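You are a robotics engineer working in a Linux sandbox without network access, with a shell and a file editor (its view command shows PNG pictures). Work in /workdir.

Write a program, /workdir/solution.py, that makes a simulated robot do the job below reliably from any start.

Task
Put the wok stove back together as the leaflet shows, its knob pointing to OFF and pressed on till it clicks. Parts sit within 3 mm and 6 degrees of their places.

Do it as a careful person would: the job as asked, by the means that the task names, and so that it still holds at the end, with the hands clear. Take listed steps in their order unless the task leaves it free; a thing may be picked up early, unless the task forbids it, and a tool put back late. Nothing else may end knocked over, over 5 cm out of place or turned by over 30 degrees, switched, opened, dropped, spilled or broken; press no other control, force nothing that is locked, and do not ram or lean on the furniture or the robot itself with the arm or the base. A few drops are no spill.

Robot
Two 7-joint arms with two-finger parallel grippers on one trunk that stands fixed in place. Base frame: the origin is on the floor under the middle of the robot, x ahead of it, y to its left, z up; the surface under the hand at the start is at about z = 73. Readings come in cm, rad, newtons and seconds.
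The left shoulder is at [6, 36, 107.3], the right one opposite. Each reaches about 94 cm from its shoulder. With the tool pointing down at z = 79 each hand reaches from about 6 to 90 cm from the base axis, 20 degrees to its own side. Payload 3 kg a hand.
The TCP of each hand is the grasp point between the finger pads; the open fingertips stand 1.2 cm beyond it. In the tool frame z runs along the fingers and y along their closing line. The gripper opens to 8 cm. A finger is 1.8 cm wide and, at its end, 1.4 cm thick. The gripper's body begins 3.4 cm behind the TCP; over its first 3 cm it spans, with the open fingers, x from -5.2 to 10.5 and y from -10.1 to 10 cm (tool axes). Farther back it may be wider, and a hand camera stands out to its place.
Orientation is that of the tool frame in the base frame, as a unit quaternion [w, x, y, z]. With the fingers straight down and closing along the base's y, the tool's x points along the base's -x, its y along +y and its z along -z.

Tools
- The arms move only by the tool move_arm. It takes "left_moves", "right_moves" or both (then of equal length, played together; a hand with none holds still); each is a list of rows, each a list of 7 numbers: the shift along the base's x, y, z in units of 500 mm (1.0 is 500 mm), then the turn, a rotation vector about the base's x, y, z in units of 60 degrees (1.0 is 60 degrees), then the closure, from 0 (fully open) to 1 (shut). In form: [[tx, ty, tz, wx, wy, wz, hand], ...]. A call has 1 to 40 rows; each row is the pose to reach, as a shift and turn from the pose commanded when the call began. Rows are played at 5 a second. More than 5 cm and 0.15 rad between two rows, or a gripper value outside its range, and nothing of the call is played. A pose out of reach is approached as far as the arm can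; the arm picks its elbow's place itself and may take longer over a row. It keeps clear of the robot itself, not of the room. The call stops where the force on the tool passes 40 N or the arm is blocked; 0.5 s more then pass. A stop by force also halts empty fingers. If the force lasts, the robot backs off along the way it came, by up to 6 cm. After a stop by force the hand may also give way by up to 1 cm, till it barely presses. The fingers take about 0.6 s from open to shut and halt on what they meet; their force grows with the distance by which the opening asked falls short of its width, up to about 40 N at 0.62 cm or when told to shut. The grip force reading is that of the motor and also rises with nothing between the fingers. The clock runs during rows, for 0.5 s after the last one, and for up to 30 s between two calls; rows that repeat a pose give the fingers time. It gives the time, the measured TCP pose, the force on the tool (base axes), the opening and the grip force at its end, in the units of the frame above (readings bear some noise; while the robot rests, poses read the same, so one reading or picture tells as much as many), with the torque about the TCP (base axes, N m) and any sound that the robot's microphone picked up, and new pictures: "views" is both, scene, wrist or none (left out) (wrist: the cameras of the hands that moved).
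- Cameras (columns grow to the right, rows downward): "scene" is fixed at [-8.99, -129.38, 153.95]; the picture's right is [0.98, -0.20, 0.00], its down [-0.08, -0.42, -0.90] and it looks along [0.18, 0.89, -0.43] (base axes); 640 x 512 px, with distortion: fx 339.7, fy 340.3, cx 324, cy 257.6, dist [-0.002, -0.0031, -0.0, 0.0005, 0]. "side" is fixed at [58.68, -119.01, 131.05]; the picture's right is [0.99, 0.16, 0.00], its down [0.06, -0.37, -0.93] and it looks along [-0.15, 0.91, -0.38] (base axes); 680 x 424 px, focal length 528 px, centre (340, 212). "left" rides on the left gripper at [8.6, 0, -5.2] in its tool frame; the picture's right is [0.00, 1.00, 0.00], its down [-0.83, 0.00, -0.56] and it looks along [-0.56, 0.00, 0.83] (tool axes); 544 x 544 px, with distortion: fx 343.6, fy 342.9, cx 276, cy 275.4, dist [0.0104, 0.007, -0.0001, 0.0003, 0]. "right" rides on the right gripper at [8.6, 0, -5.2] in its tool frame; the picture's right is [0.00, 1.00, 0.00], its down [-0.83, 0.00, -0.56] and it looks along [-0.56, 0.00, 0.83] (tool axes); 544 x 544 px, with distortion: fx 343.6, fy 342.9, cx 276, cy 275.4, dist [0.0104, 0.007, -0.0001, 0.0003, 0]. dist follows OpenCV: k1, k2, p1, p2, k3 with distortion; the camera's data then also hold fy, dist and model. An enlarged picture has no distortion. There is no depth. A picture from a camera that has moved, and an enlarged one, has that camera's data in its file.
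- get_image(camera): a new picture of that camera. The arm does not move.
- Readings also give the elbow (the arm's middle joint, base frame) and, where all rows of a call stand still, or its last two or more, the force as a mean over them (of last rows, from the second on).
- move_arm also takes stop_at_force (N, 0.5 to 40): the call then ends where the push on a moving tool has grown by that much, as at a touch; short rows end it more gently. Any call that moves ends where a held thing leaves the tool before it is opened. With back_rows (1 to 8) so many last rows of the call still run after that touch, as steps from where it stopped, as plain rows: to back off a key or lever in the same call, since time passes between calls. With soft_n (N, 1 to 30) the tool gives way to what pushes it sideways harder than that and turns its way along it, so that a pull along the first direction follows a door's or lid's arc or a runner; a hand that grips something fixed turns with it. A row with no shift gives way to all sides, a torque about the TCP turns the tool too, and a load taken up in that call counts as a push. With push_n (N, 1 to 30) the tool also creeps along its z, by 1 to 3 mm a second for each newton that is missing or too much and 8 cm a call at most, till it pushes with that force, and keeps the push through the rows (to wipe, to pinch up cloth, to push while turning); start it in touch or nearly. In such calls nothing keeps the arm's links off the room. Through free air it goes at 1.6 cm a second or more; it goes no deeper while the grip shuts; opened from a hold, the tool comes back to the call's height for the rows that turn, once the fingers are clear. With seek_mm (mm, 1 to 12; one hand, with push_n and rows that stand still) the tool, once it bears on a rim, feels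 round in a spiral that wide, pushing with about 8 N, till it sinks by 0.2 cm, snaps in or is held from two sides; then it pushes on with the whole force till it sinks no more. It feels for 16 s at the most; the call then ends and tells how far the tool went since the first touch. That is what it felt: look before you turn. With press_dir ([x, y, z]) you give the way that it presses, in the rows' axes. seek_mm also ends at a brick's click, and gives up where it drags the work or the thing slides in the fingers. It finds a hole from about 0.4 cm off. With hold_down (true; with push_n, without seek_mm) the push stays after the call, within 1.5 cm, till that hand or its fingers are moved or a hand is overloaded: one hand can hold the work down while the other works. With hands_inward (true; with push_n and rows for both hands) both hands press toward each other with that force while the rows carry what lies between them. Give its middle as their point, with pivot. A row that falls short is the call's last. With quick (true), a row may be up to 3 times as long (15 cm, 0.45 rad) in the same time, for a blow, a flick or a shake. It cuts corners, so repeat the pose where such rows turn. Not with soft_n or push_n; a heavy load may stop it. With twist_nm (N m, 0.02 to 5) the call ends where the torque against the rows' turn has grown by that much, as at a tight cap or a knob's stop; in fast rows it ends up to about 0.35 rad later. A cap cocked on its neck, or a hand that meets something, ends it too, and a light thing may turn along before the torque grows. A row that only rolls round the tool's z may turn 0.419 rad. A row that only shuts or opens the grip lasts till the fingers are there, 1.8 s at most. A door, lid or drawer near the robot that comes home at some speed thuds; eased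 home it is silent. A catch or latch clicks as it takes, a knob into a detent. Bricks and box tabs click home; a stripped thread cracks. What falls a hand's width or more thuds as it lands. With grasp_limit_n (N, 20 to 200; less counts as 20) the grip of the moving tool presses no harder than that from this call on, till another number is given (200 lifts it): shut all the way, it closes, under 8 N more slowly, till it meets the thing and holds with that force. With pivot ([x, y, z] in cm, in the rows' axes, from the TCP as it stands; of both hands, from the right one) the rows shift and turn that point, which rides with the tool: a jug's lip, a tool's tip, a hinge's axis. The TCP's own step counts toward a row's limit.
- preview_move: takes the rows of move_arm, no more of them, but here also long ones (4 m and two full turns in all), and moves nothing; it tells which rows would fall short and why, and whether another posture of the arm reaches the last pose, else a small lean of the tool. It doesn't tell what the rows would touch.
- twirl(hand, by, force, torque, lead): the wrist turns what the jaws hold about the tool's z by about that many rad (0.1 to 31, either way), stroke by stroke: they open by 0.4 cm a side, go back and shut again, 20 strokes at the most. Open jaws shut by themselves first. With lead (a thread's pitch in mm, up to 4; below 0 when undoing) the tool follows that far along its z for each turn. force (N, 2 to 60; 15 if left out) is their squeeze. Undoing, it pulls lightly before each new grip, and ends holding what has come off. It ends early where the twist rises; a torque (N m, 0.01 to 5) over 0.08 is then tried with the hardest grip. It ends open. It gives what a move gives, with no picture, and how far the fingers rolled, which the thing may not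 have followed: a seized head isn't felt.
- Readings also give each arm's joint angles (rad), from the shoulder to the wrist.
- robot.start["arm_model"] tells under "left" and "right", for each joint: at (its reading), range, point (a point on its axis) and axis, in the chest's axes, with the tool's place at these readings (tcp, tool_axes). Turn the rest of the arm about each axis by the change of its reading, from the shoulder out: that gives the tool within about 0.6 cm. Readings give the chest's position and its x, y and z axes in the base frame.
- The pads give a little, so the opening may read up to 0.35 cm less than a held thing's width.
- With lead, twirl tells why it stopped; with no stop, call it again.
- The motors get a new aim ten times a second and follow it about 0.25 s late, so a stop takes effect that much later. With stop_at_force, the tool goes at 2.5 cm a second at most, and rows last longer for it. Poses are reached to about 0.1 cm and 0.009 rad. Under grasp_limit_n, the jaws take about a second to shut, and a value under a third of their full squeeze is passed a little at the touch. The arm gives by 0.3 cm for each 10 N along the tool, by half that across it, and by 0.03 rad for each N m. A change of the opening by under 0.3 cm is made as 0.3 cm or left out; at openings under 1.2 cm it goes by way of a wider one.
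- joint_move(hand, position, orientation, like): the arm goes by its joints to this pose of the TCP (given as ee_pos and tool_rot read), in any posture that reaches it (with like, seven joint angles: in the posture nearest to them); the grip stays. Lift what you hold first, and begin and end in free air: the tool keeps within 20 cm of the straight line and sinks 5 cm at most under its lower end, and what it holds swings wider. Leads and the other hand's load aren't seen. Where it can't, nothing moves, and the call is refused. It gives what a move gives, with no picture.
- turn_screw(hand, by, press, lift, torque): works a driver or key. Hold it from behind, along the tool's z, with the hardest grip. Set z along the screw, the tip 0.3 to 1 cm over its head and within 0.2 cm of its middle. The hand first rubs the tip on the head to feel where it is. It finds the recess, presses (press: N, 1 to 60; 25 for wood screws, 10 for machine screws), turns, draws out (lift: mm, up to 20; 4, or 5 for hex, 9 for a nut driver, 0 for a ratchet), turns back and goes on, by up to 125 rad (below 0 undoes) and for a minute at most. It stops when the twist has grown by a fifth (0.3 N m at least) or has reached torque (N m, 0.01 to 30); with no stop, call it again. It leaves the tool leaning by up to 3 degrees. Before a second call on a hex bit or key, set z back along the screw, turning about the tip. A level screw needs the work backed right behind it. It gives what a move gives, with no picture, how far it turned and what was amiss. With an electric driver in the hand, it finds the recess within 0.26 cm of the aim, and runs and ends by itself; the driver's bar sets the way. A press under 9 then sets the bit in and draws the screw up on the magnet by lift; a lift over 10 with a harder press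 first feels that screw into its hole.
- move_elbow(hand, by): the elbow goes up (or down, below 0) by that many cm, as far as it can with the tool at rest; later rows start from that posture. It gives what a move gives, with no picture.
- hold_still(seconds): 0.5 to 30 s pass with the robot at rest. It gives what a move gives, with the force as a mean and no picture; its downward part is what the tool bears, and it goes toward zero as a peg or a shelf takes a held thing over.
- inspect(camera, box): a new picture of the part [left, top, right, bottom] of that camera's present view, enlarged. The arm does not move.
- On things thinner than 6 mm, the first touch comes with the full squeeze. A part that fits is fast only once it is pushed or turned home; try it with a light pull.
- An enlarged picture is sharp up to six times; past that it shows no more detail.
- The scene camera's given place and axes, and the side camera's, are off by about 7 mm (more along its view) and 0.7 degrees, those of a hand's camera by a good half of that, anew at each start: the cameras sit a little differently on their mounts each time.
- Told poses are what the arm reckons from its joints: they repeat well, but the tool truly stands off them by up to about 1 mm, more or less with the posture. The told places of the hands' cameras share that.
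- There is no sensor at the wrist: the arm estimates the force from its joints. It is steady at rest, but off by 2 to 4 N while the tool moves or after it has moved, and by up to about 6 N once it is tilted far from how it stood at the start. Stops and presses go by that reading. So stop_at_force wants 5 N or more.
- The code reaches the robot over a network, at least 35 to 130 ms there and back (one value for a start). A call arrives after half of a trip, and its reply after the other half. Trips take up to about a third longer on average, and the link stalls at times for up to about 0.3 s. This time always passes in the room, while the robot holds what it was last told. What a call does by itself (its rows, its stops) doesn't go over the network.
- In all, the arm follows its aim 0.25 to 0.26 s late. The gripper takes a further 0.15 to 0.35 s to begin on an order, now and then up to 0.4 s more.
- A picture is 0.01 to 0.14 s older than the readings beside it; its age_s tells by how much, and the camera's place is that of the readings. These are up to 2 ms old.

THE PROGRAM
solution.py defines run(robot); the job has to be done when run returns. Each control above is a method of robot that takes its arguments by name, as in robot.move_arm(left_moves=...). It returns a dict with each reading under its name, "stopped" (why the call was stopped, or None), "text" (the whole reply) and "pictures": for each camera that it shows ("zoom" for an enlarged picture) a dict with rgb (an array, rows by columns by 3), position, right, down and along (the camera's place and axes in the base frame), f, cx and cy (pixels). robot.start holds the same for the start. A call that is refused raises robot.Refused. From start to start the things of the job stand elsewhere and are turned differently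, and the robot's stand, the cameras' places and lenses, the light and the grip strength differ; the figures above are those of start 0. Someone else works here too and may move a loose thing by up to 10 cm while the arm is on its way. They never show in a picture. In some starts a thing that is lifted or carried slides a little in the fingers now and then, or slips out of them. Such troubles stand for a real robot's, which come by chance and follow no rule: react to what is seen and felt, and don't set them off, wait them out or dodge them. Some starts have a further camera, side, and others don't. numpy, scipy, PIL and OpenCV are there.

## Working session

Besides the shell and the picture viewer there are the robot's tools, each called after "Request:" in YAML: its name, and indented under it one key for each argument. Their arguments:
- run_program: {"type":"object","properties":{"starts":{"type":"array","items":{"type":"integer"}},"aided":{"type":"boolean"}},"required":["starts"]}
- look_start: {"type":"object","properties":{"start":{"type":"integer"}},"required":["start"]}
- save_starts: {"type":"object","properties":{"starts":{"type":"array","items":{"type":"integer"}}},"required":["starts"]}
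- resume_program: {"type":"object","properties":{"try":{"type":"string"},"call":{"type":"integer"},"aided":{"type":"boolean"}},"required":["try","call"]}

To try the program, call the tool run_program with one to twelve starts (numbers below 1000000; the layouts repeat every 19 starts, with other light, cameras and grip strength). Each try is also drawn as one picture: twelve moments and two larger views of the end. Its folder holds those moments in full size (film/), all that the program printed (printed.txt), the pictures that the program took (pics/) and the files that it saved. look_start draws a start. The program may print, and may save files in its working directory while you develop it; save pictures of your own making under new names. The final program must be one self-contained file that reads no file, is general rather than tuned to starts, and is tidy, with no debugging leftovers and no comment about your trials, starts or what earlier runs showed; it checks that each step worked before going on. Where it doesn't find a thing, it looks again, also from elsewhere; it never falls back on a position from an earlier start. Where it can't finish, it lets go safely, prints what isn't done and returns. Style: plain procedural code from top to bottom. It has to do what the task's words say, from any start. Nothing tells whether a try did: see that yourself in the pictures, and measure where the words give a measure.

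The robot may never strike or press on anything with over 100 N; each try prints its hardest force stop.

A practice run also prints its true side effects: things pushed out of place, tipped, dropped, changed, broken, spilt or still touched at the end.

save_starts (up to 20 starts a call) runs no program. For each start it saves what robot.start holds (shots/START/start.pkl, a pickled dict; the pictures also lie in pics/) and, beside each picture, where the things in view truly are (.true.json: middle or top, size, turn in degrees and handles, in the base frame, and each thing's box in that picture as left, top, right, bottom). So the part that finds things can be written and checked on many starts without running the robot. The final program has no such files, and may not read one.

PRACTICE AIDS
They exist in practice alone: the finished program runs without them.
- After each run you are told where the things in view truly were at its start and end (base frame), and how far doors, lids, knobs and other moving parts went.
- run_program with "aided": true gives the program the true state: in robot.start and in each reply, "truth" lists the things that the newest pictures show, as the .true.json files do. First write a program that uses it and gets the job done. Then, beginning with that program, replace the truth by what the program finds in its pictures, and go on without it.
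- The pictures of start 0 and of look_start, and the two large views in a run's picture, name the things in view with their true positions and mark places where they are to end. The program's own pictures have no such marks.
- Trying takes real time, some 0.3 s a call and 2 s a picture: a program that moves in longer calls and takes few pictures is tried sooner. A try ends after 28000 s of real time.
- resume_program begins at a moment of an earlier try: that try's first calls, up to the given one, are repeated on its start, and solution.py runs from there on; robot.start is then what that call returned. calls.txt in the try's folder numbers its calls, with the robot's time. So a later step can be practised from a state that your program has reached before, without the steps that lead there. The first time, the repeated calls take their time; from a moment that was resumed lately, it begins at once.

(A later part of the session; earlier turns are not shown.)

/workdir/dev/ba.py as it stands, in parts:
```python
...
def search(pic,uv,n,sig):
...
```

```bash
cd /workdir && cat dev/debug.py && cat dev/util.py && cat dev/odd.py && ls runs | tail -15 && ls runs/046_start105 | head -50
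```

```text
import pickle,time,functools
np.set_printoptions(precision=2,suppress=True,linewidth=190)
DBG=SimpleNamespace(n=0,calls=0,job=None,clock=0,save=True,force=0)
_LOG=open('log.txt','w')
def _say(*a): print('[%d %.0fs]'%(DBG.calls,DBG.clock),*a,file=_LOG,flush=True)
def _p(P): return 'None' if P is None else '%s t%.1f h%.1f'%(P[:3,3],tilt_of(P),heading_of(P[:3,0]))
def _draw(view,items,name):
    im=(255*(view.rgb/255.)**(1/1.3)).astype(np.uint8)
    for shape,pose,others in items:
        for u in project(view,visible_edges(view,shape,pose,others)[0]):
            cv2.circle(im,(int(u[0]*16),int(u[1]*16)),12,(0,255,0),-1,cv2.LINE_AA,4)
    cv2.imwrite('d%03d_%s.jpg'%(DBG.calls,name.replace(' ','_')),im[::-1,::-1,::-1])
_NAMES={id(v):k for k,v in list(globals().items()) if k.isupper() and hasattr(v,'edges')}
_NAMES.update({id(k.shape):k.name for k in LEAFLET_ORDER})
def _keep(view,name,guess,pose,others,**k):
    p=view.raw[0]; q={a:p[a] for a in('f','cx','cy')}; q['png']=cv2.imencode('.png',p['rgb'])[1]
    arm=DBG.arm
    pickle.dump(dict(picture=q,camera=view.camera,tool=arm.tool,opening=arm.opening,hand=arm.hand,name=name,guess=guess,pose=pose,held=arm.load is not None,
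        others=[(_NAMES.get(id(o.shape)),o.pose,o.margin) for o in others],**k),open('v%03d_%s.pkl'%(DBG.calls,name.replace(' ','_')),'wb'))
def _wrap(name):
    def deco(f):
        old=globals()[name]
        globals()[name]=lambda *a,**k: f(old,*a,**k)
    return deco
class _Robot:
    def __init__(s,r): s.r=r; s.start=r.start; s.Refused=r.Refused
    def __getattr__(s,n):
        f=getattr(s.r,n)
        def g(**k):
            r=f(**k); DBG.calls+=1; DBG.clock=r.get('clock',DBG.clock)
            if r.get('stopped') : _say('STOP',r['stopped'],{h:r[h+'_force'] for h in HANDS if h+'_moves' in k})
            for key in r:
                if 'out of reach' in key: _say('SHORT',key[:5],str(r[key])[:120])
                if 'sound' in key or 'hear' in key: _say('SOUND',key,r[key])
            return r
        return g
@_wrap('run')
def _(old,robot): t=time.process_time(); old(_Robot(robot)); _say('cpu',round(time.process_time()-t))
@_wrap('make_view')
def _(old,picture,camera,in_front):
    v=old(picture,camera,in_front); v.raw=(picture,camera,in_front[0].pose); return v
@_wrap('look')
def _(old,arm,*a,**k): DBG.arm=arm; return old(arm,*a,**k)
@_wrap('polish')
def _(old,*a,**k):
    r=old(*a,**k); DBG.scores.append(round(r[1],2)); DBG.poses.append(r); return r
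def _m(old,view,kind,guess,others,*a,**k):
    DBG.scores=[]; DBG.poses=[]; r=old(view,kind,guess,others,*a)
    if k: others=[]
    if not DBG.poses:
        Q=guess if r is None else r; DBG.poses=[(Q,0)]; DBG.scores=[round(fit([view],kind.shape,Q,others,FINE[3:])[1],2)]
    P=best_of(DBG.poses)[0] if r is None else r
    _say('  measure',kind.name,DBG.scores,'OK' if r is not None else 'NO',_p(P),'moved',(P-guess)[:3,3],'%.1fdeg'%tilt_of(inverse(guess)@P))
    _keep(view,kind.name,guess,P,others,standing=not k.get('held'),score=max(DBG.scores))
    _draw(view,[(not k.get('held') and kind.standing or kind.shape,P,others)],kind.name)
    return r
_wrap('measure')(_m)
_wrap('measure_held')(lambda *a: _m(*a,held=True))
@_wrap('feel_plate')
def _(old,job,arm): z=job.stove[2,3]; old(job,arm); _say('rise %.2f'%(job.stove[2,3]-z))
@_wrap('refit_stove')
def _(old,view,pose,others,*a):
    r=old(view,pose,others,*a)
    if others: _keep(view,'stove',pose,r[0],others)
    if others: _say('  stove %.2f'%r[1],_p(r[0]),'moved',(r[0]-pose)[:3,3]); _draw(view,[(STOVE,r[0],others)],'stove')
    return r
@_wrap('calibrate')
def _(old,job,arm): DBG.job=job; old(job,arm); _say('calibrated',arm.hand,_p(job.stove),arm.mount_error[:3,3])
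@_wrap('survey')
def _(old,job,station): _say('survey',station); old(job,station); _say('missing',[i.kind.name for i in job.items if i.pose is None])
@_wrap('plan_move')
def _(old,job,item,seat,*a):
    t=time.process_time(); r=old(job,item,seat,*a)
    if r is None: _say('plan',item.kind.name,None)
    else:
        P=item.pose@r.grasp
        _say('plan',item.kind.name,r.arm.hand,'w%.1f'%r.width,'cost %.1f yaw %.0f lean %.0f'%(r.cost,yaw_of(r.arm,P),180-tilt_of(r.grasp)),r.grasp[:3,3],'reach %.1f (%.1fs)'%(spare_reach(r.arm,P),time.process_time()-t))
    return r
@_wrap('pick_up')
def _(old,job,item,*a):
    r=old(job,item,*a); _say('PICKED' if r else 'PICK FAILED',item.kind.name,r and r.opening); return r
@_wrap('lower')
def _(old,arm,goal,*a):
    r=old(arm,goal,*a); _say('lower short %.2f'%r,'off',(inverse(goal@arm.load.pose)@arm.tool@arm.load.pose)[:3,3],'yaw %.0f reach %.1f'%(yaw_of(arm,goal),spare_reach(arm,goal))); return r
@_wrap('press')
def _(old,arm,goal,*a):
    DBG.trace=[]; r=old(arm,goal,*a); _say('press',' '.join('%s%s'%((t-goal)[:3,3],f) for t,f in DBG.trace[-3:]),len(DBG.trace)); return r
DBG.trace=[]
@_wrap('play')
def _(old,arm,*a,**k):
    o=arm.opening
    try: r=old(arm,*a,**k)
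    except Dropped: _say('DROPPED at',_p(arm.tool),'picked at',DBG.picked); raise
    DBG.trace.append((arm.tool,arm.force))
    if arm.load is None: DBG.picked=arm.tool[:3,3]
    if arm.load is not None and abs(o-arm.opening)>0.06 and arm.asked==0: _say('OPENING CHANGED',o,arm.opening,_p(arm.tool))
    return r
@_wrap('is_seated')
def _(old,job,item,*a):
    r=old(job,item,*a); _say('SEATED' if r else 'NOT SEATED',item.kind.name,_p(inverse(job.stove@item.seat)@item.pose)); return r
def _note(name):
    @_wrap(name)
    def _(old,*a,**k):
        _say('BEGIN',name); r=old(*a,**k); _say('END',name,r); return r
for _n in('make_room','check_rings','unwind','stand_on_board','set_aside','hook_and_drag','drag_out','press_with_tips'): _note(_n)
@_wrap('hand_over')
def _(old,job,arm): _say('BEGIN hand_over',arm.hand); r=old(job,arm); _say('END hand_over',r.hand); return r
@_wrap('rummage')
def _(old,job,item,station):
    DBG.wide=True; DBG.item=item; t=time.process_time(); old(job,item,station); _say('END rummage',item.kind.name,np.array(station),_p(item.pose),'%.0fs'%(time.process_time()-t))
@_wrap('view_from')
def _(old,job,station):
    arm,view=old(job,station)
    if getattr(DBG,'wide',0): DBG.wide=False; _keep(view,'wide '+DBG.item.kind.name,None,None,scenery(job),station=station,stove=job.stove,board=job.board)
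    return arm,view
import sys,pickle,json,glob,time; sys.path.insert(0,'/workdir/dev')
import numpy as np, cv2
from sol import *
import sol
np.set_printoptions(precision=2,suppress=True,linewidth=150)
def undist(p):
    if 'dist' not in p: return p
    K=np.array([[p['f'],0,p['cx']-.5],[0,p.get('fy',p['f']),p['cy']-.5],[0,0,1]]); K2=K.copy(); K2[1,1]=p['f']
    q={k:v for k,v in p.items() if k not in('dist','fy')}; q['rgb']=cv2.undistort(p['rgb'],K,np.array(p['dist']),None,K2); return q
MOUNT=shift(8.6,0,-5.2); MOUNT[:3,:3]=np.array([[0,1,0],[-0.8266,0,-0.5628],[-0.5628,0,0.8266]]).T
def mkview(p,err=np.eye(4),opening=8):
    c=told_camera(p); return make_view(undist(p),c@err,[thing(fingers(opening),c@inverse(MOUNT),0.3)])
def calmat(f):
    p=pickle.load(open(f,'rb')); return shift(p['tx'],p['ty'],p['tz'])@spin([-p['rx'],-p['ry'],-p['rz']])
def draw(view,items,others=(),gain=1.4,scale=1):
    im=cv2.resize((255*(view.rgb/255.)**(1/gain)).astype(np.uint8),None,fx=scale,fy=scale,interpolation=cv2.INTER_CUBIC)
    for shape,pose in items:
        for u in project(view,visible_edges(view,shape,pose,others)[0]):
            u=(u+.5)*scale-.5; cv2.circle(im,(int(u[0]*16),int(u[1]*16)),12,(0,255,0),-1,cv2.LINE_AA,4)
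    return np.ascontiguousarray(im[::-1,::-1])
def sheet(ims,cols,out='/tmp/a.png',size=500,labels=None):
    ims=[cv2.resize(i,(size,size),interpolation=cv2.INTER_AREA) for i in ims]
    for i,l in zip(ims,labels or []): cv2.putText(i,l,(3,14),0,0.45,(255,255,0),1,cv2.LINE_AA)
    while len(ims)%cols: ims.append(np.zeros_like(ims[0]))
    cv2.imwrite(out,np.vstack([np.hstack(ims[k:k+cols]) for k in range(0,len(ims),cols)])[...,::-1])
SHAPES={k:v for k,v in vars(sol).items() if k.isupper() and hasattr(v,'edges')}; SHAPES.update({k.name:k.shape for k in LEAFLET_ORDER})
KINDS={k.name:k for k in LEAFLET_ORDER}
def load(f):
    w=SimpleNamespace(**pickle.load(open(f,'rb'))); w.file=f
    w.picture['rgb']=cv2.imdecode(w.picture['png'],1)
    w.view=make_view(w.picture,w.camera,[thing(fingers(round(w.opening,1)),w.tool,0.15)])
    w.others=[thing(SHAPES[n],p,m) for n,p,m in w.others if n in SHAPES]
    return w
import sys,glob,re,numpy as np
for d in sorted(glob.glob('/workdir/runs/%s*'%sys.argv[1])):
    L=(open(d+'/printed.txt').read()+open(d+'/log.txt').read()).split('\n'); s=int(d.split('start')[1]); print('==',d[14:],'layout',s%19,L[-2][:40] if len(L)>1 else '')
    started=False; nos=0
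    for l in L:
        if ' plan ' in l: started=True
        show=False
        if not l.startswith('['): show=bool(l.strip())
        elif any(k in l for k in('STOP','FAILED','NOT SEATED','None','CHANGED','DROPPED','SHORT','END ')): show=True
        elif 'SOUND' in l: show='snap' not in l
        elif started and 'survey' in l: show=True
        elif started and ' measure ' in l:
            m=np.array(re.search(r'moved \[(.*?)\]',l).group(1).split(),float); deg=float(re.search(r'([\d.]+)deg',l).group(1))
            show=' NO ' in l or np.linalg.norm(m)>0.7 or deg>3
        elif ' stove ' in l: show=float(l.split('stove ')[1][:4])<0.56
        elif 'lower short' in l: show=abs(float(l.split('short ')[1].split()[0]))>0.15
        elif ' plan ' in l: show=float(l.split('cost ')[1].split()[0])>9
        if show: print('  ',l.replace('stopped in row','row').replace('the force on the tool changed by as much as was asked; the commanded pose now lies on the row\'s line, as far along as the tool got','force')[:190])
    if not any('snap' in l for l in L): print('   !! no snap')
044_start29
044_start31
045_start95
046_start100
046_start101
046_start102
046_start103
046_start104
046_start105
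046_start106
046_start107
046_start96
046_start97
046_start98
046_start99
calls.txt
d029_drip_pan.jpg
d030_drip_pan.jpg
d031_drip_pan.jpg
d032_drip_pan.jpg
d033_burner_base.jpg
d034_flame_ring.jpg
d035_ring_cap.jpg
d036_burner_crown.jpg
d037_centre_cap.jpg
d038_gas_knob.jpg
d066_drip_pan.jpg
d067_wok_support.jpg
d068_wok_support.jpg
d069_wok_support.jpg
d070_wok_support.jpg
d073_drip_pan.jpg
d076_drip_pan.jpg
d083_drip_pan.jpg
d084_stove.jpg
d087_drip_pan.jpg
d088_stove.jpg
d099_drip_pan.jpg
d105_burner_base.jpg
d108_burner_base.jpg
d115_burner_base.jpg
d116_stove.jpg
d119_burner_base.jpg
d120_stove.jpg
d131_burner_base.jpg
d134_flame_ring.jpg
d137_flame_ring.jpg
d144_flame_ring.jpg
d145_stove.jpg
d148_flame_ring.jpg
d149_stove.jpg
d156_flame_ring.jpg
d159_ring_cap.jpg
d162_ring_cap.jpg
d170_ring_cap.jpg
d171_stove.jpg
d174_ring_cap.jpg
d175_stove.jpg
d186_ring_cap.jpg
d189_burner_crown.jpg
d192_burner_crown.jpg
d199_burner_crown.jpg
d200_stove.jpg
d203_burner_crown.jpg
d204_stove.jpg
```

```bash
cd /workdir && grep -n "" runs/046_start105/log.txt | sed -n 1,140p | cut -c1-220
```

```text
1:[25 51s] rise 0.16
2:[25 51s] calibrated right [74.15  3.11 81.33] t0.0 h0.1 [0.14 0.26 0.06]
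3:[25 51s] survey (66, -22, 0, -15)
4:[29 57s]   measure drip pan [0.18, 0.18] NO [ 81.88 -30.05  75.96] t3.4 h-0.8 moved [-1.75  0.46  1.63] 3.4deg
5:[30 57s]   measure drip pan [0.18, 0.2] NO [ 82.97 -17.21  74.67] t15.2 h-0.3 moved [-1.78 -0.09  0.34] 15.2deg
6:[31 57s]   measure drip pan [0.2, 0.23] NO [ 94.41 -45.    73.68] t15.7 h-4.4 moved [ 0.13 -0.19  0.55] 15.7deg
7:[32 57s]   measure drip pan [0.15, 0.21] NO [ 69.09 -30.27  74.52] t17.5 h1.8 moved [-0.62  0.36  0.19] 17.5deg
8:[33 57s]   measure burner base [0.8] OK [ 82.99 -17.33  74.22] t0.1 h0.5 moved [ 0.11  0.16 -0.11] 0.1deg
9:[34 57s]   measure flame ring [0.71, 0.7] OK [ 82.99 -30.35  74.19] t0.2 h0.5 moved [ 0.48  0.15 -0.14] 0.2deg
10:[35 57s]   measure ring cap [0.79] OK [ 68.93 -30.36  74.28] t0.1 h-0.2 moved [-0.09 -0.07 -0.05] 0.1deg
11:[36 57s]   measure burner crown [0.76] OK [ 71.47 -17.34  74.17] t0.1 h0.0 moved [ 0.05  0.03 -0.17] 0.1deg
12:[37 57s]   measure centre cap [0.93] OK [ 64.14 -13.93  74.22] t0.4 h-0.2 moved [ 0.24  0.02 -0.11] 0.4deg
13:[38 57s]   measure gas knob [0.87] OK [ 54.63 -34.89  73.67] t25.5 h81.2 moved [ 0.43 -0.05  0.54] 25.5deg
14:[38 57s] missing ['drip pan', 'wok support', 'wok support', 'wok support', 'wok support']
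15:[62 116s] rise -0.01
16:[62 116s] calibrated left [74.04  2.93 81.25] t0.0 h0.1 [-0.2  -0.22  0.69]
17:[62 116s] survey (66, 22, 0, -15)
18:[66 121s]   measure drip pan [0.72, 0.73] OK [83.31 33.91 74.15] t0.1 h0.4 moved [ 0.06  0.05 -0.1 ] 0.1deg
19:[67 121s]   measure wok support [0.72, 0.72] OK [64.71 22.43 74.25] t0.0 h0.1 moved [-0.14  0.01 -0.  ] 0.0deg
20:[68 121s]   measure wok support [0.55, 0.55] OK [64.7  33.45 74.25] t0.0 h0.5 moved [ 0.11  0.09 -0.  ] 0.0deg
21:[69 121s]   measure wok support [0.59, 0.59] OK [64.7  27.94 74.25] t0.0 h0.6 moved [-0.14 -0.16 -0.  ] 0.0deg
22:[70 121s]   measure wok support [0.57, 0.57] OK [64.69 38.95 74.25] t0.0 h0.6 moved [ 0.1  -0.02 -0.  ] 0.0deg
23:[70 121s] missing []
24:[70 121s] plan drip pan left w0.6 cost 0.1 yaw 15 lean 0 [-2.05  7.65  1.8 ] reach 4.5 (0.1s)
25:[70 121s] plan drip pan left w0.6 cost 0.1 yaw 15 lean 0 [-2.05  7.65  1.8 ] reach 4.5 (0.1s)
26:[73 133s]   measure drip pan [0.71, 0.71] OK [83.24 33.81 74.25] t0.0 h0.5 moved [-0.07 -0.11  0.09] 0.1deg
27:[73 133s] plan drip pan left w0.6 cost 0.0 yaw 16 lean 0 [-2.05  7.65  1.8 ] reach 4.5 (0.1s)
28:[76 139s]   measure drip pan [0.72] OK [83.23 33.82 74.27] t0.2 h1.0 moved [-0.02  0.02  0.03] 0.1deg
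29:[80 146s] PICKED drip pan 0.47
30:[83 152s]   measure drip pan [0.7] OK [73.84  2.77 84.83] t0.3 h1.0 moved [-0.16 -0.12 -0.  ] 0.3deg
31:[84 152s]   stove 0.87 [74.06  2.93 81.25] t0.0 h0.2 moved [ 0.02 -0.01  0.  ]
32:[87 155s]   measure drip pan [0.66] OK [74.03  2.94 83.8 ] t0.2 h1.0 moved [-0.01 -0.02 -0.03] 0.1deg
33:[88 155s]   stove 0.85 [74.03  2.93 81.25] t0.0 h0.1 moved [-0.02  0.    0.  ]
34:[94 166s] lower short -0.02 off [-0.01  0.02  0.01] yaw 16 reach 9.8
35:[99 172s]   measure drip pan [0.73] OK [74.06  2.98 81.24] t0.2 h-0.3 moved [0.02 0.01 0.11] 0.4deg
36:[99 172s] SEATED drip pan [ 0.02  0.05 -0.01] t0.2 h-0.4
37:[99 172s] plan burner base right w2.2 cost 1.5 yaw 0 lean 10 [ 0.   -0.    4.44] reach 4.2 (0.1s)
38:[99 172s] plan burner base right w2.2 cost 1.5 yaw 0 lean 10 [ 0.   -0.    4.44] reach 4.2 (0.1s)
39:[105 186s]   measure burner base [0.83] OK [ 82.85 -17.44  74.3 ] t0.2 h0.3 moved [-0.14 -0.11  0.08] 0.1deg
40:[105 186s] plan burner base right w2.2 cost 1.4 yaw 0 lean 10 [ 0.   -0.    4.44] reach 4.4 (0.1s)
41:[108 191s]   measure burner base [0.85] OK [ 82.86 -17.47  74.3 ] t0.2 h0.1 moved [ 0.01 -0.03  0.  ] 0.0deg
42:[112 199s] PICKED burner base 2.17
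43:[115 204s]   measure burner base [0.81] OK [74.05  2.92 84.86] t0.5 h0.1 moved [ 0.   -0.01  0.02] 0.3deg
44:[116 204s]   stove 0.74 [74.11  3.04 81.25] t0.0 h0.2 moved [0.08 0.12 0.  ]
45:[119 208s]   measure burner base [0.81] OK [74.12  3.04 83.88] t0.0 h0.0 moved [-0.02  0.05  0.02] 0.2deg
46:[120 208s]   stove 0.66 [74.09  3.05 81.25] t0.0 h0.1 moved [-0.02  0.01  0.  ]
47:[126 217s] lower short 0.06 off [-0.   -0.02  0.06] yaw 0 reach 5.1
48:[131 223s]   measure burner base [0.85] OK [74.12  3.05 81.4 ] t0.2 h0.3 moved [0.03 0.01 0.15] 0.1deg
49:[131 223s] SEATED burner base [ 0.04 -0.    0.05] t0.2 h0.2
50:[131 223s] plan flame ring right w1.7 cost 0.0 yaw 1 lean 0 [ 0.   -4.34  1.92] reach 2.9 (0.0s)
51:[131 223s] plan flame ring right w1.7 cost 0.8 yaw 1 lean 0 [ 0.   -4.34  1.92] reach 2.9 (0.2s)
52:[134 230s]   measure flame ring [0.73] OK [ 82.88 -30.47  74.3 ] t0.2 h0.5 moved [-0.11 -0.12  0.11] 0.2deg
53:[134 230s] plan flame ring right w1.7 cost 0.8 yaw 0 lean 0 [ 0.   -4.34  1.92] reach 3.1 (0.2s)
54:[137 235s]   measure flame ring [0.76] OK [ 82.89 -30.48  74.33] t0.1 h0.4 moved [ 0.01 -0.01  0.03] 0.2deg
55:[141 242s] PICKED flame ring 1.67
56:[144 248s]   measure flame ring [0.75] OK [74.08  3.05 86.21] t0.3 h0.1 moved [ 0.01 -0.01 -0.03] 0.4deg
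57:[145 248s]   stove 0.79 [74.13  3.06 81.25] t0.0 h0.2 moved [0.04 0.02 0.  ]
58:[148 252s]   measure flame ring [0.77] OK [74.14  3.04 85.2 ] t0.2 h0.1 moved [ 0.01  0.03 -0.01] 0.1deg
59:[149 252s]   stove 0.81 [74.1   3.06 81.25] t0.0 h0.3 moved [-0.02 -0.01  0.  ]
60:[151 256s] lower short 0.03 off [ 0.05 -0.    0.04] yaw 0 reach 4.1
61:[156 263s]   measure flame ring [0.82] OK [74.13  3.01 83.7 ] t0.3 h0.1 moved [-0.   -0.02  0.01] 0.4deg
62:[156 263s] SEATED flame ring [ 0.02 -0.05  0.05] t0.3 h-0.2
63:[156 263s] plan ring cap right w2.4 cost 0.0 yaw -0 lean 0 [ 0.   -4.19  1.45] reach 16.7 (0.1s)
64:[156 263s] plan ring cap right w2.4 cost 2.8 yaw -0 lean 0 [ 0.   -4.19  1.45] reach 16.7 (0.9s)
65:[159 270s]   measure ring cap [0.83] OK [ 68.89 -30.46  74.28] t0.3 h-0.3 moved [-0.04 -0.1  -0.  ] 0.1deg
66:[159 270s] plan ring cap right w2.4 cost 2.8 yaw -0 lean 0 [ 0.   -4.19  1.45] reach 16.8 (0.8s)
67:[162 275s]   measure ring cap [0.85] OK [ 68.89 -30.47  74.27] t0.3 h-0.5 moved [-0.   -0.01 -0.01] 0.2deg
68:[166 282s] PICKED ring cap 2.38
69:[170 290s]   measure ring cap [0.81] OK [74.08  3.03 87.09] t0.2 h-0.2 moved [ 0.03 -0.04  0.03] 0.1deg
70:[171 290s]   stove 0.68 [74.15  3.08 81.25] t0.0 h0.2 moved [0.04 0.03 0.  ]
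71:[174 293s]   measure ring cap [0.8] OK [74.12  3.04 86.05] t0.2 h-0.2 moved [-0.03 -0.01  0.02] 0.1deg
72:[175 293s]   stove 0.80 [74.11  3.06 81.25] t0.0 h0.3 moved [-0.03 -0.02  0.  ]
73:[181 301s] lower short 0.03 off [0.04 0.02 0.05] yaw -0 reach 4.1
74:[186 307s]   measure ring cap [0.82] OK [74.15  3.12 84.41] t0.3 h0.1 moved [0.01 0.05 0.18] 0.1deg
75:[186 307s] SEATED ring cap [0.04 0.06 0.06] t0.3 h-0.2
76:[186 307s] plan burner crown right w4.1 cost 0.5 yaw 75 lean 0 [0.   0.   1.78] reach 11.7 (0.1s)
77:[186 307s] plan burner crown right w4.1 cost 1.8 yaw 75 lean 0 [0.   0.   1.78] reach 11.7 (0.4s)
78:[189 313s]   measure burner crown [0.8] OK [ 71.4  -17.42  74.33] t0.2 h0.1 moved [-0.07 -0.08  0.16] 0.2deg
79:[189 313s] plan burner crown right w4.1 cost 1.3 yaw 75 lean 0 [-0.    0.    1.78] reach 11.9 (0.1s)
80:[192 318s]   measure burner crown [0.82] OK [ 71.4  -17.41  74.28] t0.0 h0.3 moved [-0.    0.01 -0.05] 0.1deg
81:[196 325s] PICKED burner crown 3.95
82:[199 330s]   measure burner crown [0.93] OK [74.23  3.05 88.07] t0.0 h0.3 moved [ 0.09 -0.03  0.05] 0.1deg
83:[200 330s]   stove 0.62 [74.2   3.12 81.25] t0.0 h0.1 moved [0.09 0.06 0.  ]
84:[203 334s]   measure burner crown [0.91] OK [74.2   3.18 87.05] t0.1 h0.3 moved [-0.04  0.03 -0.01] 0.0deg
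85:[204 334s]   stove 0.62 [74.18  3.11 81.25] t0.0 h-0.1 moved [-0.03 -0.01  0.  ]
86:[210 342s] lower short -0.04 off [ 0.02  0.01 -0.04] yaw 75 reach 2.1
87:[215 349s]   measure burner crown [0.86] OK [74.18  3.13 84.35] t0.3 h0.4 moved [-0.03  0.01  0.16] 0.3deg
88:[215 349s] SEATED burner crown [0.   0.02 0.11] t0.3 h0.4
89:[215 349s] plan centre cap right w4.7 cost 2.9 yaw 75 lean 20 [0.   0.   1.69] reach 20.6 (1.8s)
90:[215 349s] plan centre cap right w4.7 cost 3.3 yaw 75 lean 20 [0.   0.   1.69] reach 20.6 (2.4s)
91:[218 358s]   measure centre cap [0.83] OK [ 64.09 -14.12  74.31] t0.2 h-0.3 moved [-0.04 -0.19  0.09] 0.6deg
92:[218 358s] plan centre cap right w4.7 cost 3.3 yaw 75 lean 20 [ 0.   -0.    1.69] reach 20.6 (2.5s)
93:[221 365s]   measure centre cap [0.84] OK [ 64.09 -14.12  74.3 ] t0.2 h-0.4 moved [-0.01  0.01 -0.02] 0.3deg
94:[225 373s] PICKED centre cap 4.54
95:[228 378s]   measure centre cap [0.83] OK [74.2   3.08 88.83] t0.2 h-0.5 moved [ 0.02 -0.06  0.04] 0.2deg
96:[229 378s]   stove 0.68 [73.96  3.   81.25] t0.0 h-1.1 moved [-0.21 -0.11  0.  ]
97:[232 382s]   measure centre cap [0.8] OK [73.94  3.06 87.84] t0.2 h-0.5 moved [-0.03 -0.    0.01] 0.0deg
98:[233 382s]   stove 0.57 [74.51  3.62 81.25] t0.0 h3.3 moved [ 0.55  0.62 -0.  ]
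99:[236 385s]   measure centre cap [0.77] OK [74.52  3.66 87.77] t0.2 h-0.5 moved [ 0.02 -0.02  0.01] 0.0deg
100:[237 385s]   stove 0.69 [74.3   3.41 81.25] t0.0 h1.7 moved [-0.2  -0.21  0.  ]
101:[243 393s] STOP stopped in row 6 (right hand): the force on the tool changed by as much as was asked; the commanded pose now lies on the row's line, as far along as the tool got {'right': [-0.1, 0.0, 0.6]}
102:[244 397s] STOP stopped in row 5 (right hand): it sank and bears again, or is held from two sides; the commanded pose is now the measured one {'right': [0.0, 0.9, 1.7]}
103:[257 410s] press [-0.04 -0.17  0.08][ -6.7 -14.2  25.3] [-0.04 -0.17  0.09][ -7.4 -14.5  26.8] [-0.01 -0.16  0.12][-4.6 -4.1  1.8] 13
104:[257 410s] lower short 0.12 off [-0.02 -0.16  0.12] yaw 74 reach 6.4
105:[262 417s]   measure centre cap [0.73] OK [74.27  3.26 86.22] t0.7 h-0.7 moved [ 0.    0.04 -0.02] 1.0deg
106:[262 417s] SEATED centre cap [-0.04 -0.15  0.09] t0.7 h-2.4
107:[262 417s] BEGIN check_rings
108:[264 422s]   stove 0.79 [74.25  3.15 81.25] t0.0 h-0.0 moved [-0.05 -0.26  0.  ]
109:[265 422s]   measure ring cap [0.79] OK [74.31  3.25 84.37] t0.3 h0.1 moved [0.06 0.1  0.02] 0.3deg
110:[265 422s] SEATED ring cap [0.06 0.1  0.02] t0.3 h0.1
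111:[265 422s] END check_rings None
112:[265 422s] plan wok support left w1.0 cost 0.0 yaw 0 lean 0 [0. 0. 7.] reach 20.2 (0.0s)
113:[265 422s] plan wok support left w1.0 cost 5.5 yaw 0 lean 20 [0.   0.   7.24] reach 25.9 (0.8s)
114:[270 435s]   measure wok support [0.82] OK [64.7  22.44 74.25] t0.0 h0.0 moved [-0.01  0.   -0.  ] 0.0deg
115:[270 435s] plan wok support left w1.0 cost 5.5 yaw 0 lean 20 [0.   0.   7.24] reach 25.9 (0.8s)
116:[273 440s]   measure wok support [0.79] OK [64.72 22.42 74.25] t0.0 h0.1 moved [ 0.01 -0.02  0.  ] 0.0deg
117:[277 448s] PICKED wok support 1.01
118:[281 454s]   measure wok support [0.84] OK [79.49 -6.3  85.05] t0.2 h-44.4 moved [ 0.05 -0.23  0.01] 0.4deg
119:[282 454s]   stove 0.88 [74.05  2.98 81.25] t0.0 h-0.1 moved [-0.2  -0.17  0.  ]
120:[285 458s]   measure wok support [0.83] OK [79.22 -6.26 84.03] t0.2 h-44.9 moved [-0.01  0.02  0.04] 0.1deg
121:[286 458s]   stove 0.89 [74.07  2.98 81.25] t0.0 h-0.1 moved [ 0.01 -0.    0.  ]
122:[292 468s] lower short 0.09 off [0.08 0.   0.09] yaw -45 reach 1.8
123:[297 475s]   measure wok support [0.78] OK [81.27 -4.24 81.25] t0.0 h-45.1 moved [ 0.01  0.01 -0.  ] 0.0deg
124:[297 475s] SEATED wok support [-0.    0.01 -0.  ] t0.0 h-0.0
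125:[297 475s] plan wok support left w1.0 cost 0.3 yaw 0 lean 0 [0. 0. 7.] reach 21.6 (0.0s)
126:[297 475s] plan wok support left w1.0 cost 2.5 yaw 0 lean 10 [ 0.   -0.    7.14] reach 24.9 (0.2s)
127:[301 482s]   measure wok support [0.84] OK [64.72 33.44 74.25] t0.0 h0.0 moved [ 0.02 -0.02 -0.  ] 0.0deg
128:[301 482s] plan wok support left w1.0 cost 2.2 yaw 0 lean 10 [ 0.   -0.    7.14] reach 24.8 (0.2s)
129:[304 487s]   measure wok support [0.76] OK [64.7  33.43 74.25] t0.0 h-0.0 moved [-0.02 -0.01 -0.  ] 0.0deg
130:[308 494s] PICKED wok support 1.01
131:[311 500s]   measure wok support [0.91] OK [79.4  12.18 85.04] t0.8 h45.2 moved [0.08 0.05 0.  ] 0.6deg
132:[312 500s]   stove 0.87 [74.03  2.94 81.25] t0.0 h0.1 moved [-0.04 -0.03  0.  ]
133:[315 503s]   measure wok support [0.91] OK [79.27 12.03 84.03] t0.3 h45.2 moved [ 0.04 -0.03 -0.01] 0.1deg
134:[316 503s]   stove 0.88 [74.05  2.92 81.25] t0.0 h0.1 moved [ 0.03 -0.02 -0.  ]
135:[322 514s] lower short -0.02 off [ 0.02  0.02 -0.02] yaw 45 reach 2.6
136:[327 520s]   measure wok support [0.79] OK [81.17 10.13 81.26] t0.0 h45.0 moved [-0.09 -0.01  0.  ] 0.0deg
137:[327 520s] SEATED wok support [-0.07  0.05  0.  ] t0.0 h-0.0
138:[327 520s] plan wok support left w1.0 cost 0.3 yaw 1 lean 0 [0. 0. 7.] reach 21.2 (0.0s)
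139:[327 520s] plan wok support left w1.0 cost 1.2 yaw 1 lean 0 [0. 0. 7.] reach 21.2 (0.0s)
140:[330 526s]   measure wok support [0.82] OK [64.75 27.94 74.25] t0.0 h0.0 moved [ 0.04 -0.01  0.  ] 0.0deg
```

```bash
cd /workdir && cat > /tmp/m.py <<'E'
import sys,cv2,numpy as np
fs=sys.argv[2:]; cols=int(sys.argv[1])
ims=[cv2.resize(cv2.imread(f),(500,500),interpolation=cv2.INTER_AREA) for f in fs]
for i,f in zip(ims,fs): cv2.putText(i,f.split('/')[-2][4:]+' '+f.split('/')[-1],(3,14),0,0.45,(0,255,255),1,cv2.LINE_AA)
while len(ims)%cols: ims.append(np.zeros_like(ims[0]))
cv2.imwrite('/tmp/a.png',np.vstack([np.hstack(ims[k:k+cols]) for k in range(0,len(ims),cols)]))
E
cd runs/046_start105 && python3 /tmp/m.py 3 $PWD/d204_stove.jpg $PWD/d229_stove.jpg $PWD/d233_stove.jpg $PWD/d237_stove.jpg $PWD/d264_stove.jpg $PWD/d265_ring_cap.jpg; cd ../..; grep -h " stove 0" runs/04[56]*/log.txt | awk '{print}' | python3 -c "
import sys,re
import numpy as np
H=[];S=[]
for l in sys.stdin:
    H.append(float(re.search(r' h(-?[\d.]+)',l).group(1))); S.append(float(l.split('stove ')[1][:4]))
H=np.array(H);S=np.array(S);print(len(H),np.percentile(abs(H),[50,90,95,99,100]),np.percentile(S,[0,1,5,10,50]))
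"
```

```text
307 [0.1   0.3   0.4   0.694 3.3  ] [0.44   0.5006 0.57   0.62   0.79  ]
```

View /tmp/a.png

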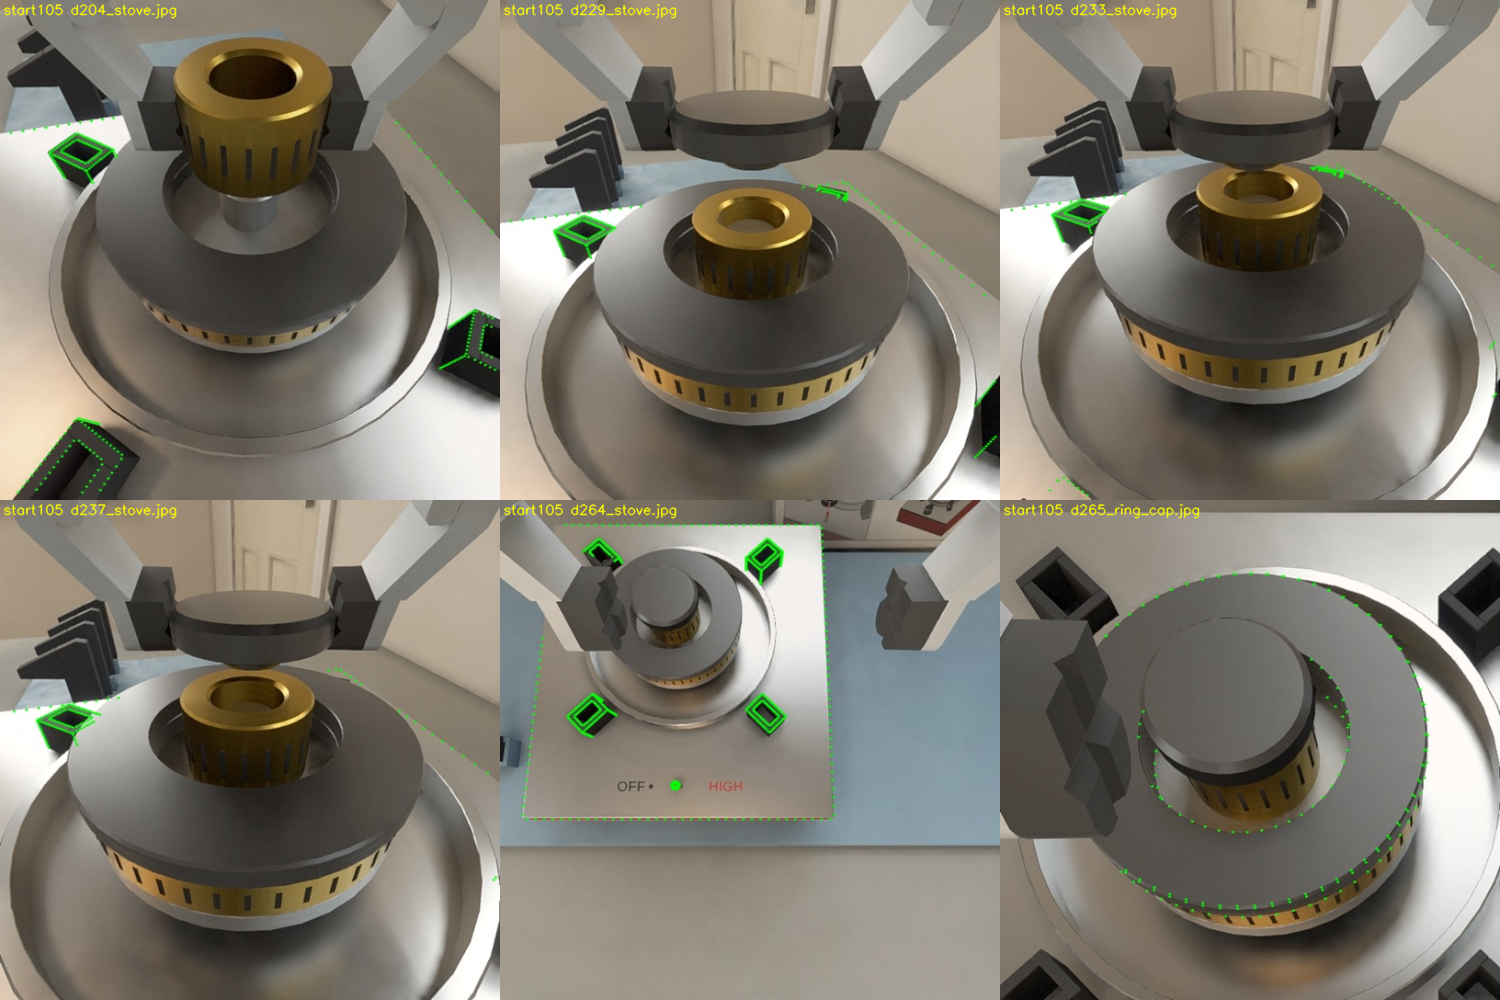

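```bash
cd /workdir && grep -n "" runs/046_start102/log.txt | sed -n 36,150p | cut -c1-200
```

```text
36:[101 173s] SEATED drip pan [-0.07  0.01  0.05] t0.2 h-5.1
37:[101 173s] plan burner base right w2.2 cost 1.7 yaw 30 lean 10 [0.   0.   4.44] reach 4.2 (0.1s)
38:[101 173s] plan burner base right w2.2 cost 1.8 yaw 30 lean 10 [0.   0.   4.44] reach 4.2 (0.2s)
39:[107 187s]   measure burner base [0.83] OK [ 82.81 -17.45  74.26] t0.1 h0.1 moved [-0.11 -0.02  0.06] 0.0deg
40:[107 187s] plan burner base right w2.2 cost 1.5 yaw 45 lean 10 [0.   0.   4.44] reach 4.0 (0.2s)
41:[110 192s]   measure burner base [0.77] OK [ 82.82 -17.46  74.28] t0.2 h0.5 moved [ 0.01 -0.    0.02] 0.1deg
42:[114 199s] PICKED burner base 2.16
43:[117 204s]   measure burner base [0.75] OK [74.24  3.18 84.88] t0.2 h0.5 moved [ 0.01  0.04 -0.  ] 0.1deg
44:[118 204s]   stove 0.85 [74.12  3.02 81.29] t0.0 h-0.1 moved [-0.08 -0.16 -0.  ]
45:[121 207s]   measure burner base [0.76] OK [74.11  2.94 83.97] t0.2 h0.5 moved [ 0.01 -0.02  0.06] 0.0deg
46:[122 207s]   stove 0.71 [74.14  3.04 81.29] t0.0 h-0.1 moved [0.03 0.01 0.  ]
47:[128 216s] lower short 0.05 off [0.03 0.01 0.05] yaw 45 reach 5.5
48:[133 222s]   measure burner base [0.74] OK [74.11  3.05 81.4 ] t0.1 h1.0 moved [-0.03  0.04  0.14] 0.1deg
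49:[133 222s] SEATED burner base [-0.03  0.01  0.01] t0.1 h1.1
50:[133 222s] plan flame ring right w1.7 cost 0.0 yaw 46 lean 0 [-3.07  3.07  1.92] reach 5.6 (0.0s)
51:[133 222s] plan flame ring right w1.7 cost 0.8 yaw 46 lean 0 [-3.07  3.07  1.92] reach 5.6 (0.2s)
52:[136 228s]   measure flame ring [0.72, 0.72] OK [ 82.87 -30.44  74.27] t0.2 h0.6 moved [-0.05  0.02  0.12] 0.3deg
53:[136 228s] plan flame ring right w1.7 cost 0.8 yaw 46 lean 0 [-3.07  3.07  1.92] reach 5.7 (0.2s)
54:[139 234s]   measure flame ring [0.69, 0.69] OK [ 82.88 -30.45  74.28] t0.1 h1.2 moved [ 0.01 -0.01  0.01] 0.2deg
55:[143 242s] PICKED flame ring 1.65
56:[146 248s]   measure flame ring [0.75] OK [74.18  3.   86.22] t0.8 h1.2 moved [ 0.05  0.02 -0.05] 0.5deg
57:[147 248s]   stove 0.77 [74.13  3.06 81.29] t0.0 h-0.0 moved [-0.01  0.03 -0.  ]
58:[150 251s]   measure flame ring [0.73] OK [74.13  3.04 85.28] t0.2 h1.1 moved [ 0.   -0.    0.04] 0.2deg
59:[151 251s]   stove 0.74 [74.14  3.1  81.29] t0.0 h-0.1 moved [0.01 0.04 0.  ]
60:[157 259s] lower short 0.01 off [0.08 0.07 0.01] yaw 46 reach 3.3
61:[162 265s]   measure flame ring [0.82] OK [74.16  3.14 83.71] t0.1 h1.3 moved [-0.04  0.    0.14] 0.1deg
62:[162 265s] SEATED flame ring [0.01 0.04 0.02] t0.1 h1.4
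63:[162 265s] plan ring cap right w2.4 cost 0.2 yaw 45 lean 0 [-2.96  2.96  1.45] reach 19.0 (0.2s)
64:[162 265s] plan ring cap right w2.4 cost 2.9 yaw 45 lean 0 [-2.96  2.96  1.45] reach 19.0 (1.3s)
65:[165 273s]   measure ring cap [0.83] OK [ 68.88 -30.44  74.27] t0.2 h-0.4 moved [ 0.01 -0.01  0.07] 0.4deg
66:[165 273s] plan ring cap right w2.4 cost 2.8 yaw 45 lean 0 [-2.96  2.96  1.45] reach 19.1 (0.9s)
67:[168 278s]   measure ring cap [0.82] OK [ 68.88 -30.44  74.28] t0.1 h-0.4 moved [ 0.01 -0.    0.01] 0.0deg
68:[172 285s] PICKED ring cap 2.37
69:[176 292s]   measure ring cap [0.8] OK [74.16  3.06 87.05] t0.3 h-0.5 moved [ 0.01 -0.02 -0.03] 0.2deg
70:[177 292s]   stove 0.83 [74.13  3.04 81.29] t0.0 h-0.0 moved [-0.02 -0.06 -0.  ]
71:[180 296s]   measure ring cap [0.8] OK [74.15  3.06 86.07] t0.1 h-0.5 moved [-0.02 -0.01  0.02] 0.2deg
72:[181 296s]   stove 0.83 [74.13  3.05 81.29] t0.0 h-0.1 moved [0.01 0.01 0.  ]
73:[187 304s] lower short 0.04 off [ 0.06 -0.04  0.04] yaw 44 reach 3.3
74:[192 309s]   measure ring cap [0.82] OK [74.22  3.04 84.38] t0.1 h-0.6 moved [0.06 0.03 0.15] 0.1deg
75:[192 309s] SEATED ring cap [ 0.09 -0.   -0.02] t0.1 h-0.5
76:[192 309s] plan burner crown right w4.1 cost 0.2 yaw 75 lean 0 [0.   0.   1.78] reach 11.7 (0.1s)
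77:[192 309s] plan burner crown right w4.1 cost 1.5 yaw 75 lean 0 [0.   0.   1.78] reach 11.7 (0.3s)
78:[195 315s]   measure burner crown [0.83] OK [ 71.35 -17.45  74.32] t0.0 h0.0 moved [-0.09 -0.03  0.19] 0.2deg
79:[195 315s] plan burner crown right w4.1 cost 1.2 yaw 75 lean 0 [ 0.   -0.    1.78] reach 11.9 (0.2s)
80:[198 320s]   measure burner crown [0.81] OK [ 71.36 -17.44  74.29] t0.3 h0.1 moved [ 0.01  0.01 -0.03] 0.2deg
81:[202 327s] PICKED burner crown 3.96
82:[203 328s] STOP stopped in row 3 (right hand): the held thing left the tool; the commanded pose is now the measured one {'right': [0.6, 0.5, -0.3]}
83:[203 328s] DROPPED at [ 71.32 -17.52  87.95] t179.9 h-104.8 picked at [ 71.34 -17.44  76.  ]
84:[208 336s]   measure burner crown [0.76, 0.78] OK [ 71.42 -17.43  74.19] t0.2 h-70.1 moved [ 0.05 -0.02 -1.31] 177.8deg
85:[210 343s]   measure burner crown [0.74] OK [ 71.43 -17.47  74.14] t0.4 h-70.0 moved [ 0.01 -0.04 -0.05] 0.5deg
86:[210 343s] END rummage burner crown [ 71.32 -17.52 170.   -30.  ] [ 71.43 -17.47  74.14] t0.4 h-70.0 6s
87:[210 343s] plan burner crown right w4.1 cost 0.4 yaw 110 lean 0 [-0.    0.    1.78] reach 11.7 (0.1s)
88:[210 343s] plan burner crown right w4.1 cost 1.7 yaw 110 lean 0 [-0.    0.    1.78] reach 11.7 (0.3s)
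89:[213 349s]   measure burner crown [0.82] OK [ 71.53 -17.46  74.31] t0.1 h-70.1 moved [0.09 0.01 0.17] 0.3deg
90:[213 349s] plan burner crown right w4.1 cost 1.3 yaw 110 lean 0 [0.   0.   1.78] reach 11.7 (0.2s)
91:[216 354s]   measure burner crown [0.84] OK [ 71.52 -17.43  74.29] t0.2 h-70.1 moved [-0.    0.02 -0.02] 0.1deg
92:[220 362s] PICKED burner crown 4.03
93:[223 367s]   measure burner crown [0.9] OK [74.18  3.04 88.15] t0.2 h-70.1 moved [ 0.05 -0.01  0.04] 0.1deg
94:[224 367s]   stove 0.80 [74.15  3.06 81.29] t0.0 h-0.0 moved [0.02 0.01 0.  ]
95:[227 370s]   measure burner crown [0.91] OK [74.11  3.11 87.11] t0.1 h-70.1 moved [-0.02  0.02  0.01] 0.1deg
96:[228 370s]   stove 0.81 [74.12  3.05 81.29] t0.0 h-0.0 moved [-0.03 -0.01  0.  ]
97:[234 378s] lower short -0.06 off [-0.04  0.02 -0.06] yaw 110 reach 2.2
98:[239 384s]   measure burner crown [0.84] OK [74.15  3.09 84.37] t0.2 h-70.2 moved [ 0.02 -0.01  0.15] 0.3deg
99:[239 384s] SEATED burner crown [0.03 0.04 0.09] t0.2 h-70.2
100:[239 384s] plan centre cap right w4.7 cost 1.4 yaw 90 lean 0 [-0.    0.    1.65] reach 30.8 (0.7s)
101:[239 384s] plan centre cap right w4.7 cost 2.8 yaw 150 lean 10 [-0.    0.    1.79] reach 32.4 (1.7s)
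102:[242 392s]   measure centre cap [0.89] OK [ 50.11 -16.52  73.07] t0.1 h-0.4 moved [-0.05 -0.07  0.16] 1.3deg
103:[242 392s] plan centre cap right w4.7 cost 1.5 yaw 150 lean 10 [-0.    0.    1.59] reach 32.3 (0.5s)
104:[245 397s]   measure centre cap [0.81] OK [ 50.11 -16.51  73.11] t0.1 h-0.1 moved [0.01 0.01 0.04] 0.2deg
105:[249 404s] PICKED centre cap 4.56
106:[252 410s]   measure centre cap [0.76] OK [74.15  3.13 88.94] t0.3 h-0.1 moved [-0.01  0.05  0.  ] 0.1deg
107:[253 410s]   stove 0.82 [74.12  3.08 81.29] t0.0 h-0.1 moved [-0.    0.03 -0.  ]
108:[256 414s]   measure centre cap [0.76] OK [74.14  3.1  87.87] t0.4 h-0.1 moved [ 0.03 -0.01 -0.02] 0.3deg
109:[257 414s]   stove 0.79 [74.12  3.09 81.29] t0.0 h-0.1 moved [ 0.01  0.01 -0.  ]
110:[277 435s] press [ 0.03  0.02 -0.04][ 1.7  0.2 24.8] [ 0.04 -0.   -0.06][ 1.1 -0.1 26.2] [ 0.02 -0.03 -0.04][1.6 0.7 0.2] 14
111:[277 435s] lower short -0.04 off [ 0.03 -0.04 -0.04] yaw 150 reach 3.8
112:[282 441s]   measure centre cap [0.87] OK [74.1   3.05 86.18] t0.2 h-0.0 moved [-0.05 -0.    0.05] 0.5deg
113:[282 441s] SEATED centre cap [-0.03 -0.04  0.01] t0.2 h0.0
114:[282 441s] BEGIN check_rings
115:[285 448s]   stove 0.78 [74.2   3.07 81.29] t0.0 h-0.1 moved [ 0.08 -0.02 -0.  ]
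116:[286 448s]   measure ring cap [0.8] OK [74.4   2.85 84.32] t0.2 h-2.4 moved [ 0.19 -0.22 -0.06] 0.2deg
117:[286 448s] NOT SEATED ring cap [ 0.19 -0.22 -0.06] t0.2 h-2.3
118:[288 450s]   stove 0.82 [74.23  3.03 81.29] t0.0 h-0.1 moved [ 0.02 -0.04 -0.  ]
119:[289 450s]   measure ring cap [0.71, 0.73] OK [74.37  2.78 84.39] t0.5 h-1.1 moved [ 0.14 -0.25 -0.  ] 0.5deg
120:[289 450s] NOT SEATED ring cap [ 0.14 -0.25 -0.  ] t0.5 h-1.0
121:[291 455s]   stove 0.79 [74.18  3.1  81.28] t0.0 h-0.0 moved [-0.04  0.07 -0.  ]
122:[292 455s]   measure ring cap [0.77] OK [74.36  2.87 84.36] t0.2 h-1.0 moved [ 0.17 -0.23 -0.03] 0.1deg
123:[292 455s] NOT SEATED ring cap [ 0.17 -0.23 -0.03] t0.1 h-1.0
124:[292 455s] END check_rings None
125:[292 455s] plan ring cap None
126:[292 455s] BEGIN make_room
127:[292 455s] END make_room None
128:[298 480s]   measure ring cap [0.65, 0.65, 0.38] OK [74.36  2.92 84.52] t1.9 h-31.6 moved [-0.   -0.01  0.01] 2.0deg
129:[300 501s]   measure ring cap [0.64, 0.63, 0.37] OK [74.36  2.94 84.45] t0.6 h-31.7 moved [-0.    0.03 -0.07] 1.3deg
130:[300 501s] END rummage ring cap [  74.36    2.87 -170.    -30.  ] [74.36  2.94 84.45] t0.6 h-31.7 20s
131:[300 501s] plan ring cap None
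132:[300 501s] BEGIN make_room
133:[300 501s] END make_room None
134:[303 515s]   measure ring cap [0.64, 0.64, 0.39] OK [74.38  2.95 84.51] t2.0 h-63.8 moved [-0.    0.   -0.07] 2.1deg
135:[305 534s]   measure ring cap [0.63, 0.63, 0.38] OK [74.37  2.93 84.47] t0.6 h-63.8 moved [-0.01 -0.02 -0.04] 1.5deg
136:[305 534s] END rummage ring cap [  74.36    2.94 -170.    -30.  ] [74.37  2.93 84.47] t0.6 h-63.8 19s
137:[305 534s] plan ring cap None
138:[305 534s] BEGIN make_room
139:[305 534s] END make_room None
140:[308 548s]   measure ring cap [0.65, 0.65, 0.41] OK [74.37  2.92 84.49] t1.8 h-31.9 moved [-0.01 -0.02 -0.02] 1.3deg
141:[310 567s]   measure ring cap [0.62, 0.63, 0.38] OK [74.37  2.91 84.5 ] t0.7 h-31.8 moved [ 0.   -0.01  0.  ] 1.1deg
142:[310 567s] END rummage ring cap [  74.37    2.93 -170.    -30.  ] [74.37  2.91 84.5 ] t0.7 h-31.8 18s
143:[310 567s] plan ring cap None
144:[310 567s] BEGIN make_room
145:[310 567s] END make_room None
146:[313 582s]   measure ring cap [0.66, 0.65, 0.39] OK [74.36  2.92 84.53] t1.7 h-0.1 moved [-0.01 -0.01  0.02] 0.9deg
147:[315 601s]   measure ring cap [0.62, 0.62, 0.37] OK [74.37  2.93 84.43] t0.6 h-0.1 moved [ 0.01  0.01 -0.1 ] 1.1deg
148:[315 601s] END rummage ring cap [  74.37    2.91 -170.    -30.  ] [74.37  2.93 84.43] t0.6 h-0.1 19s
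149:[315 601s] plan ring cap None
150:[315 601s] BEGIN make_room
```

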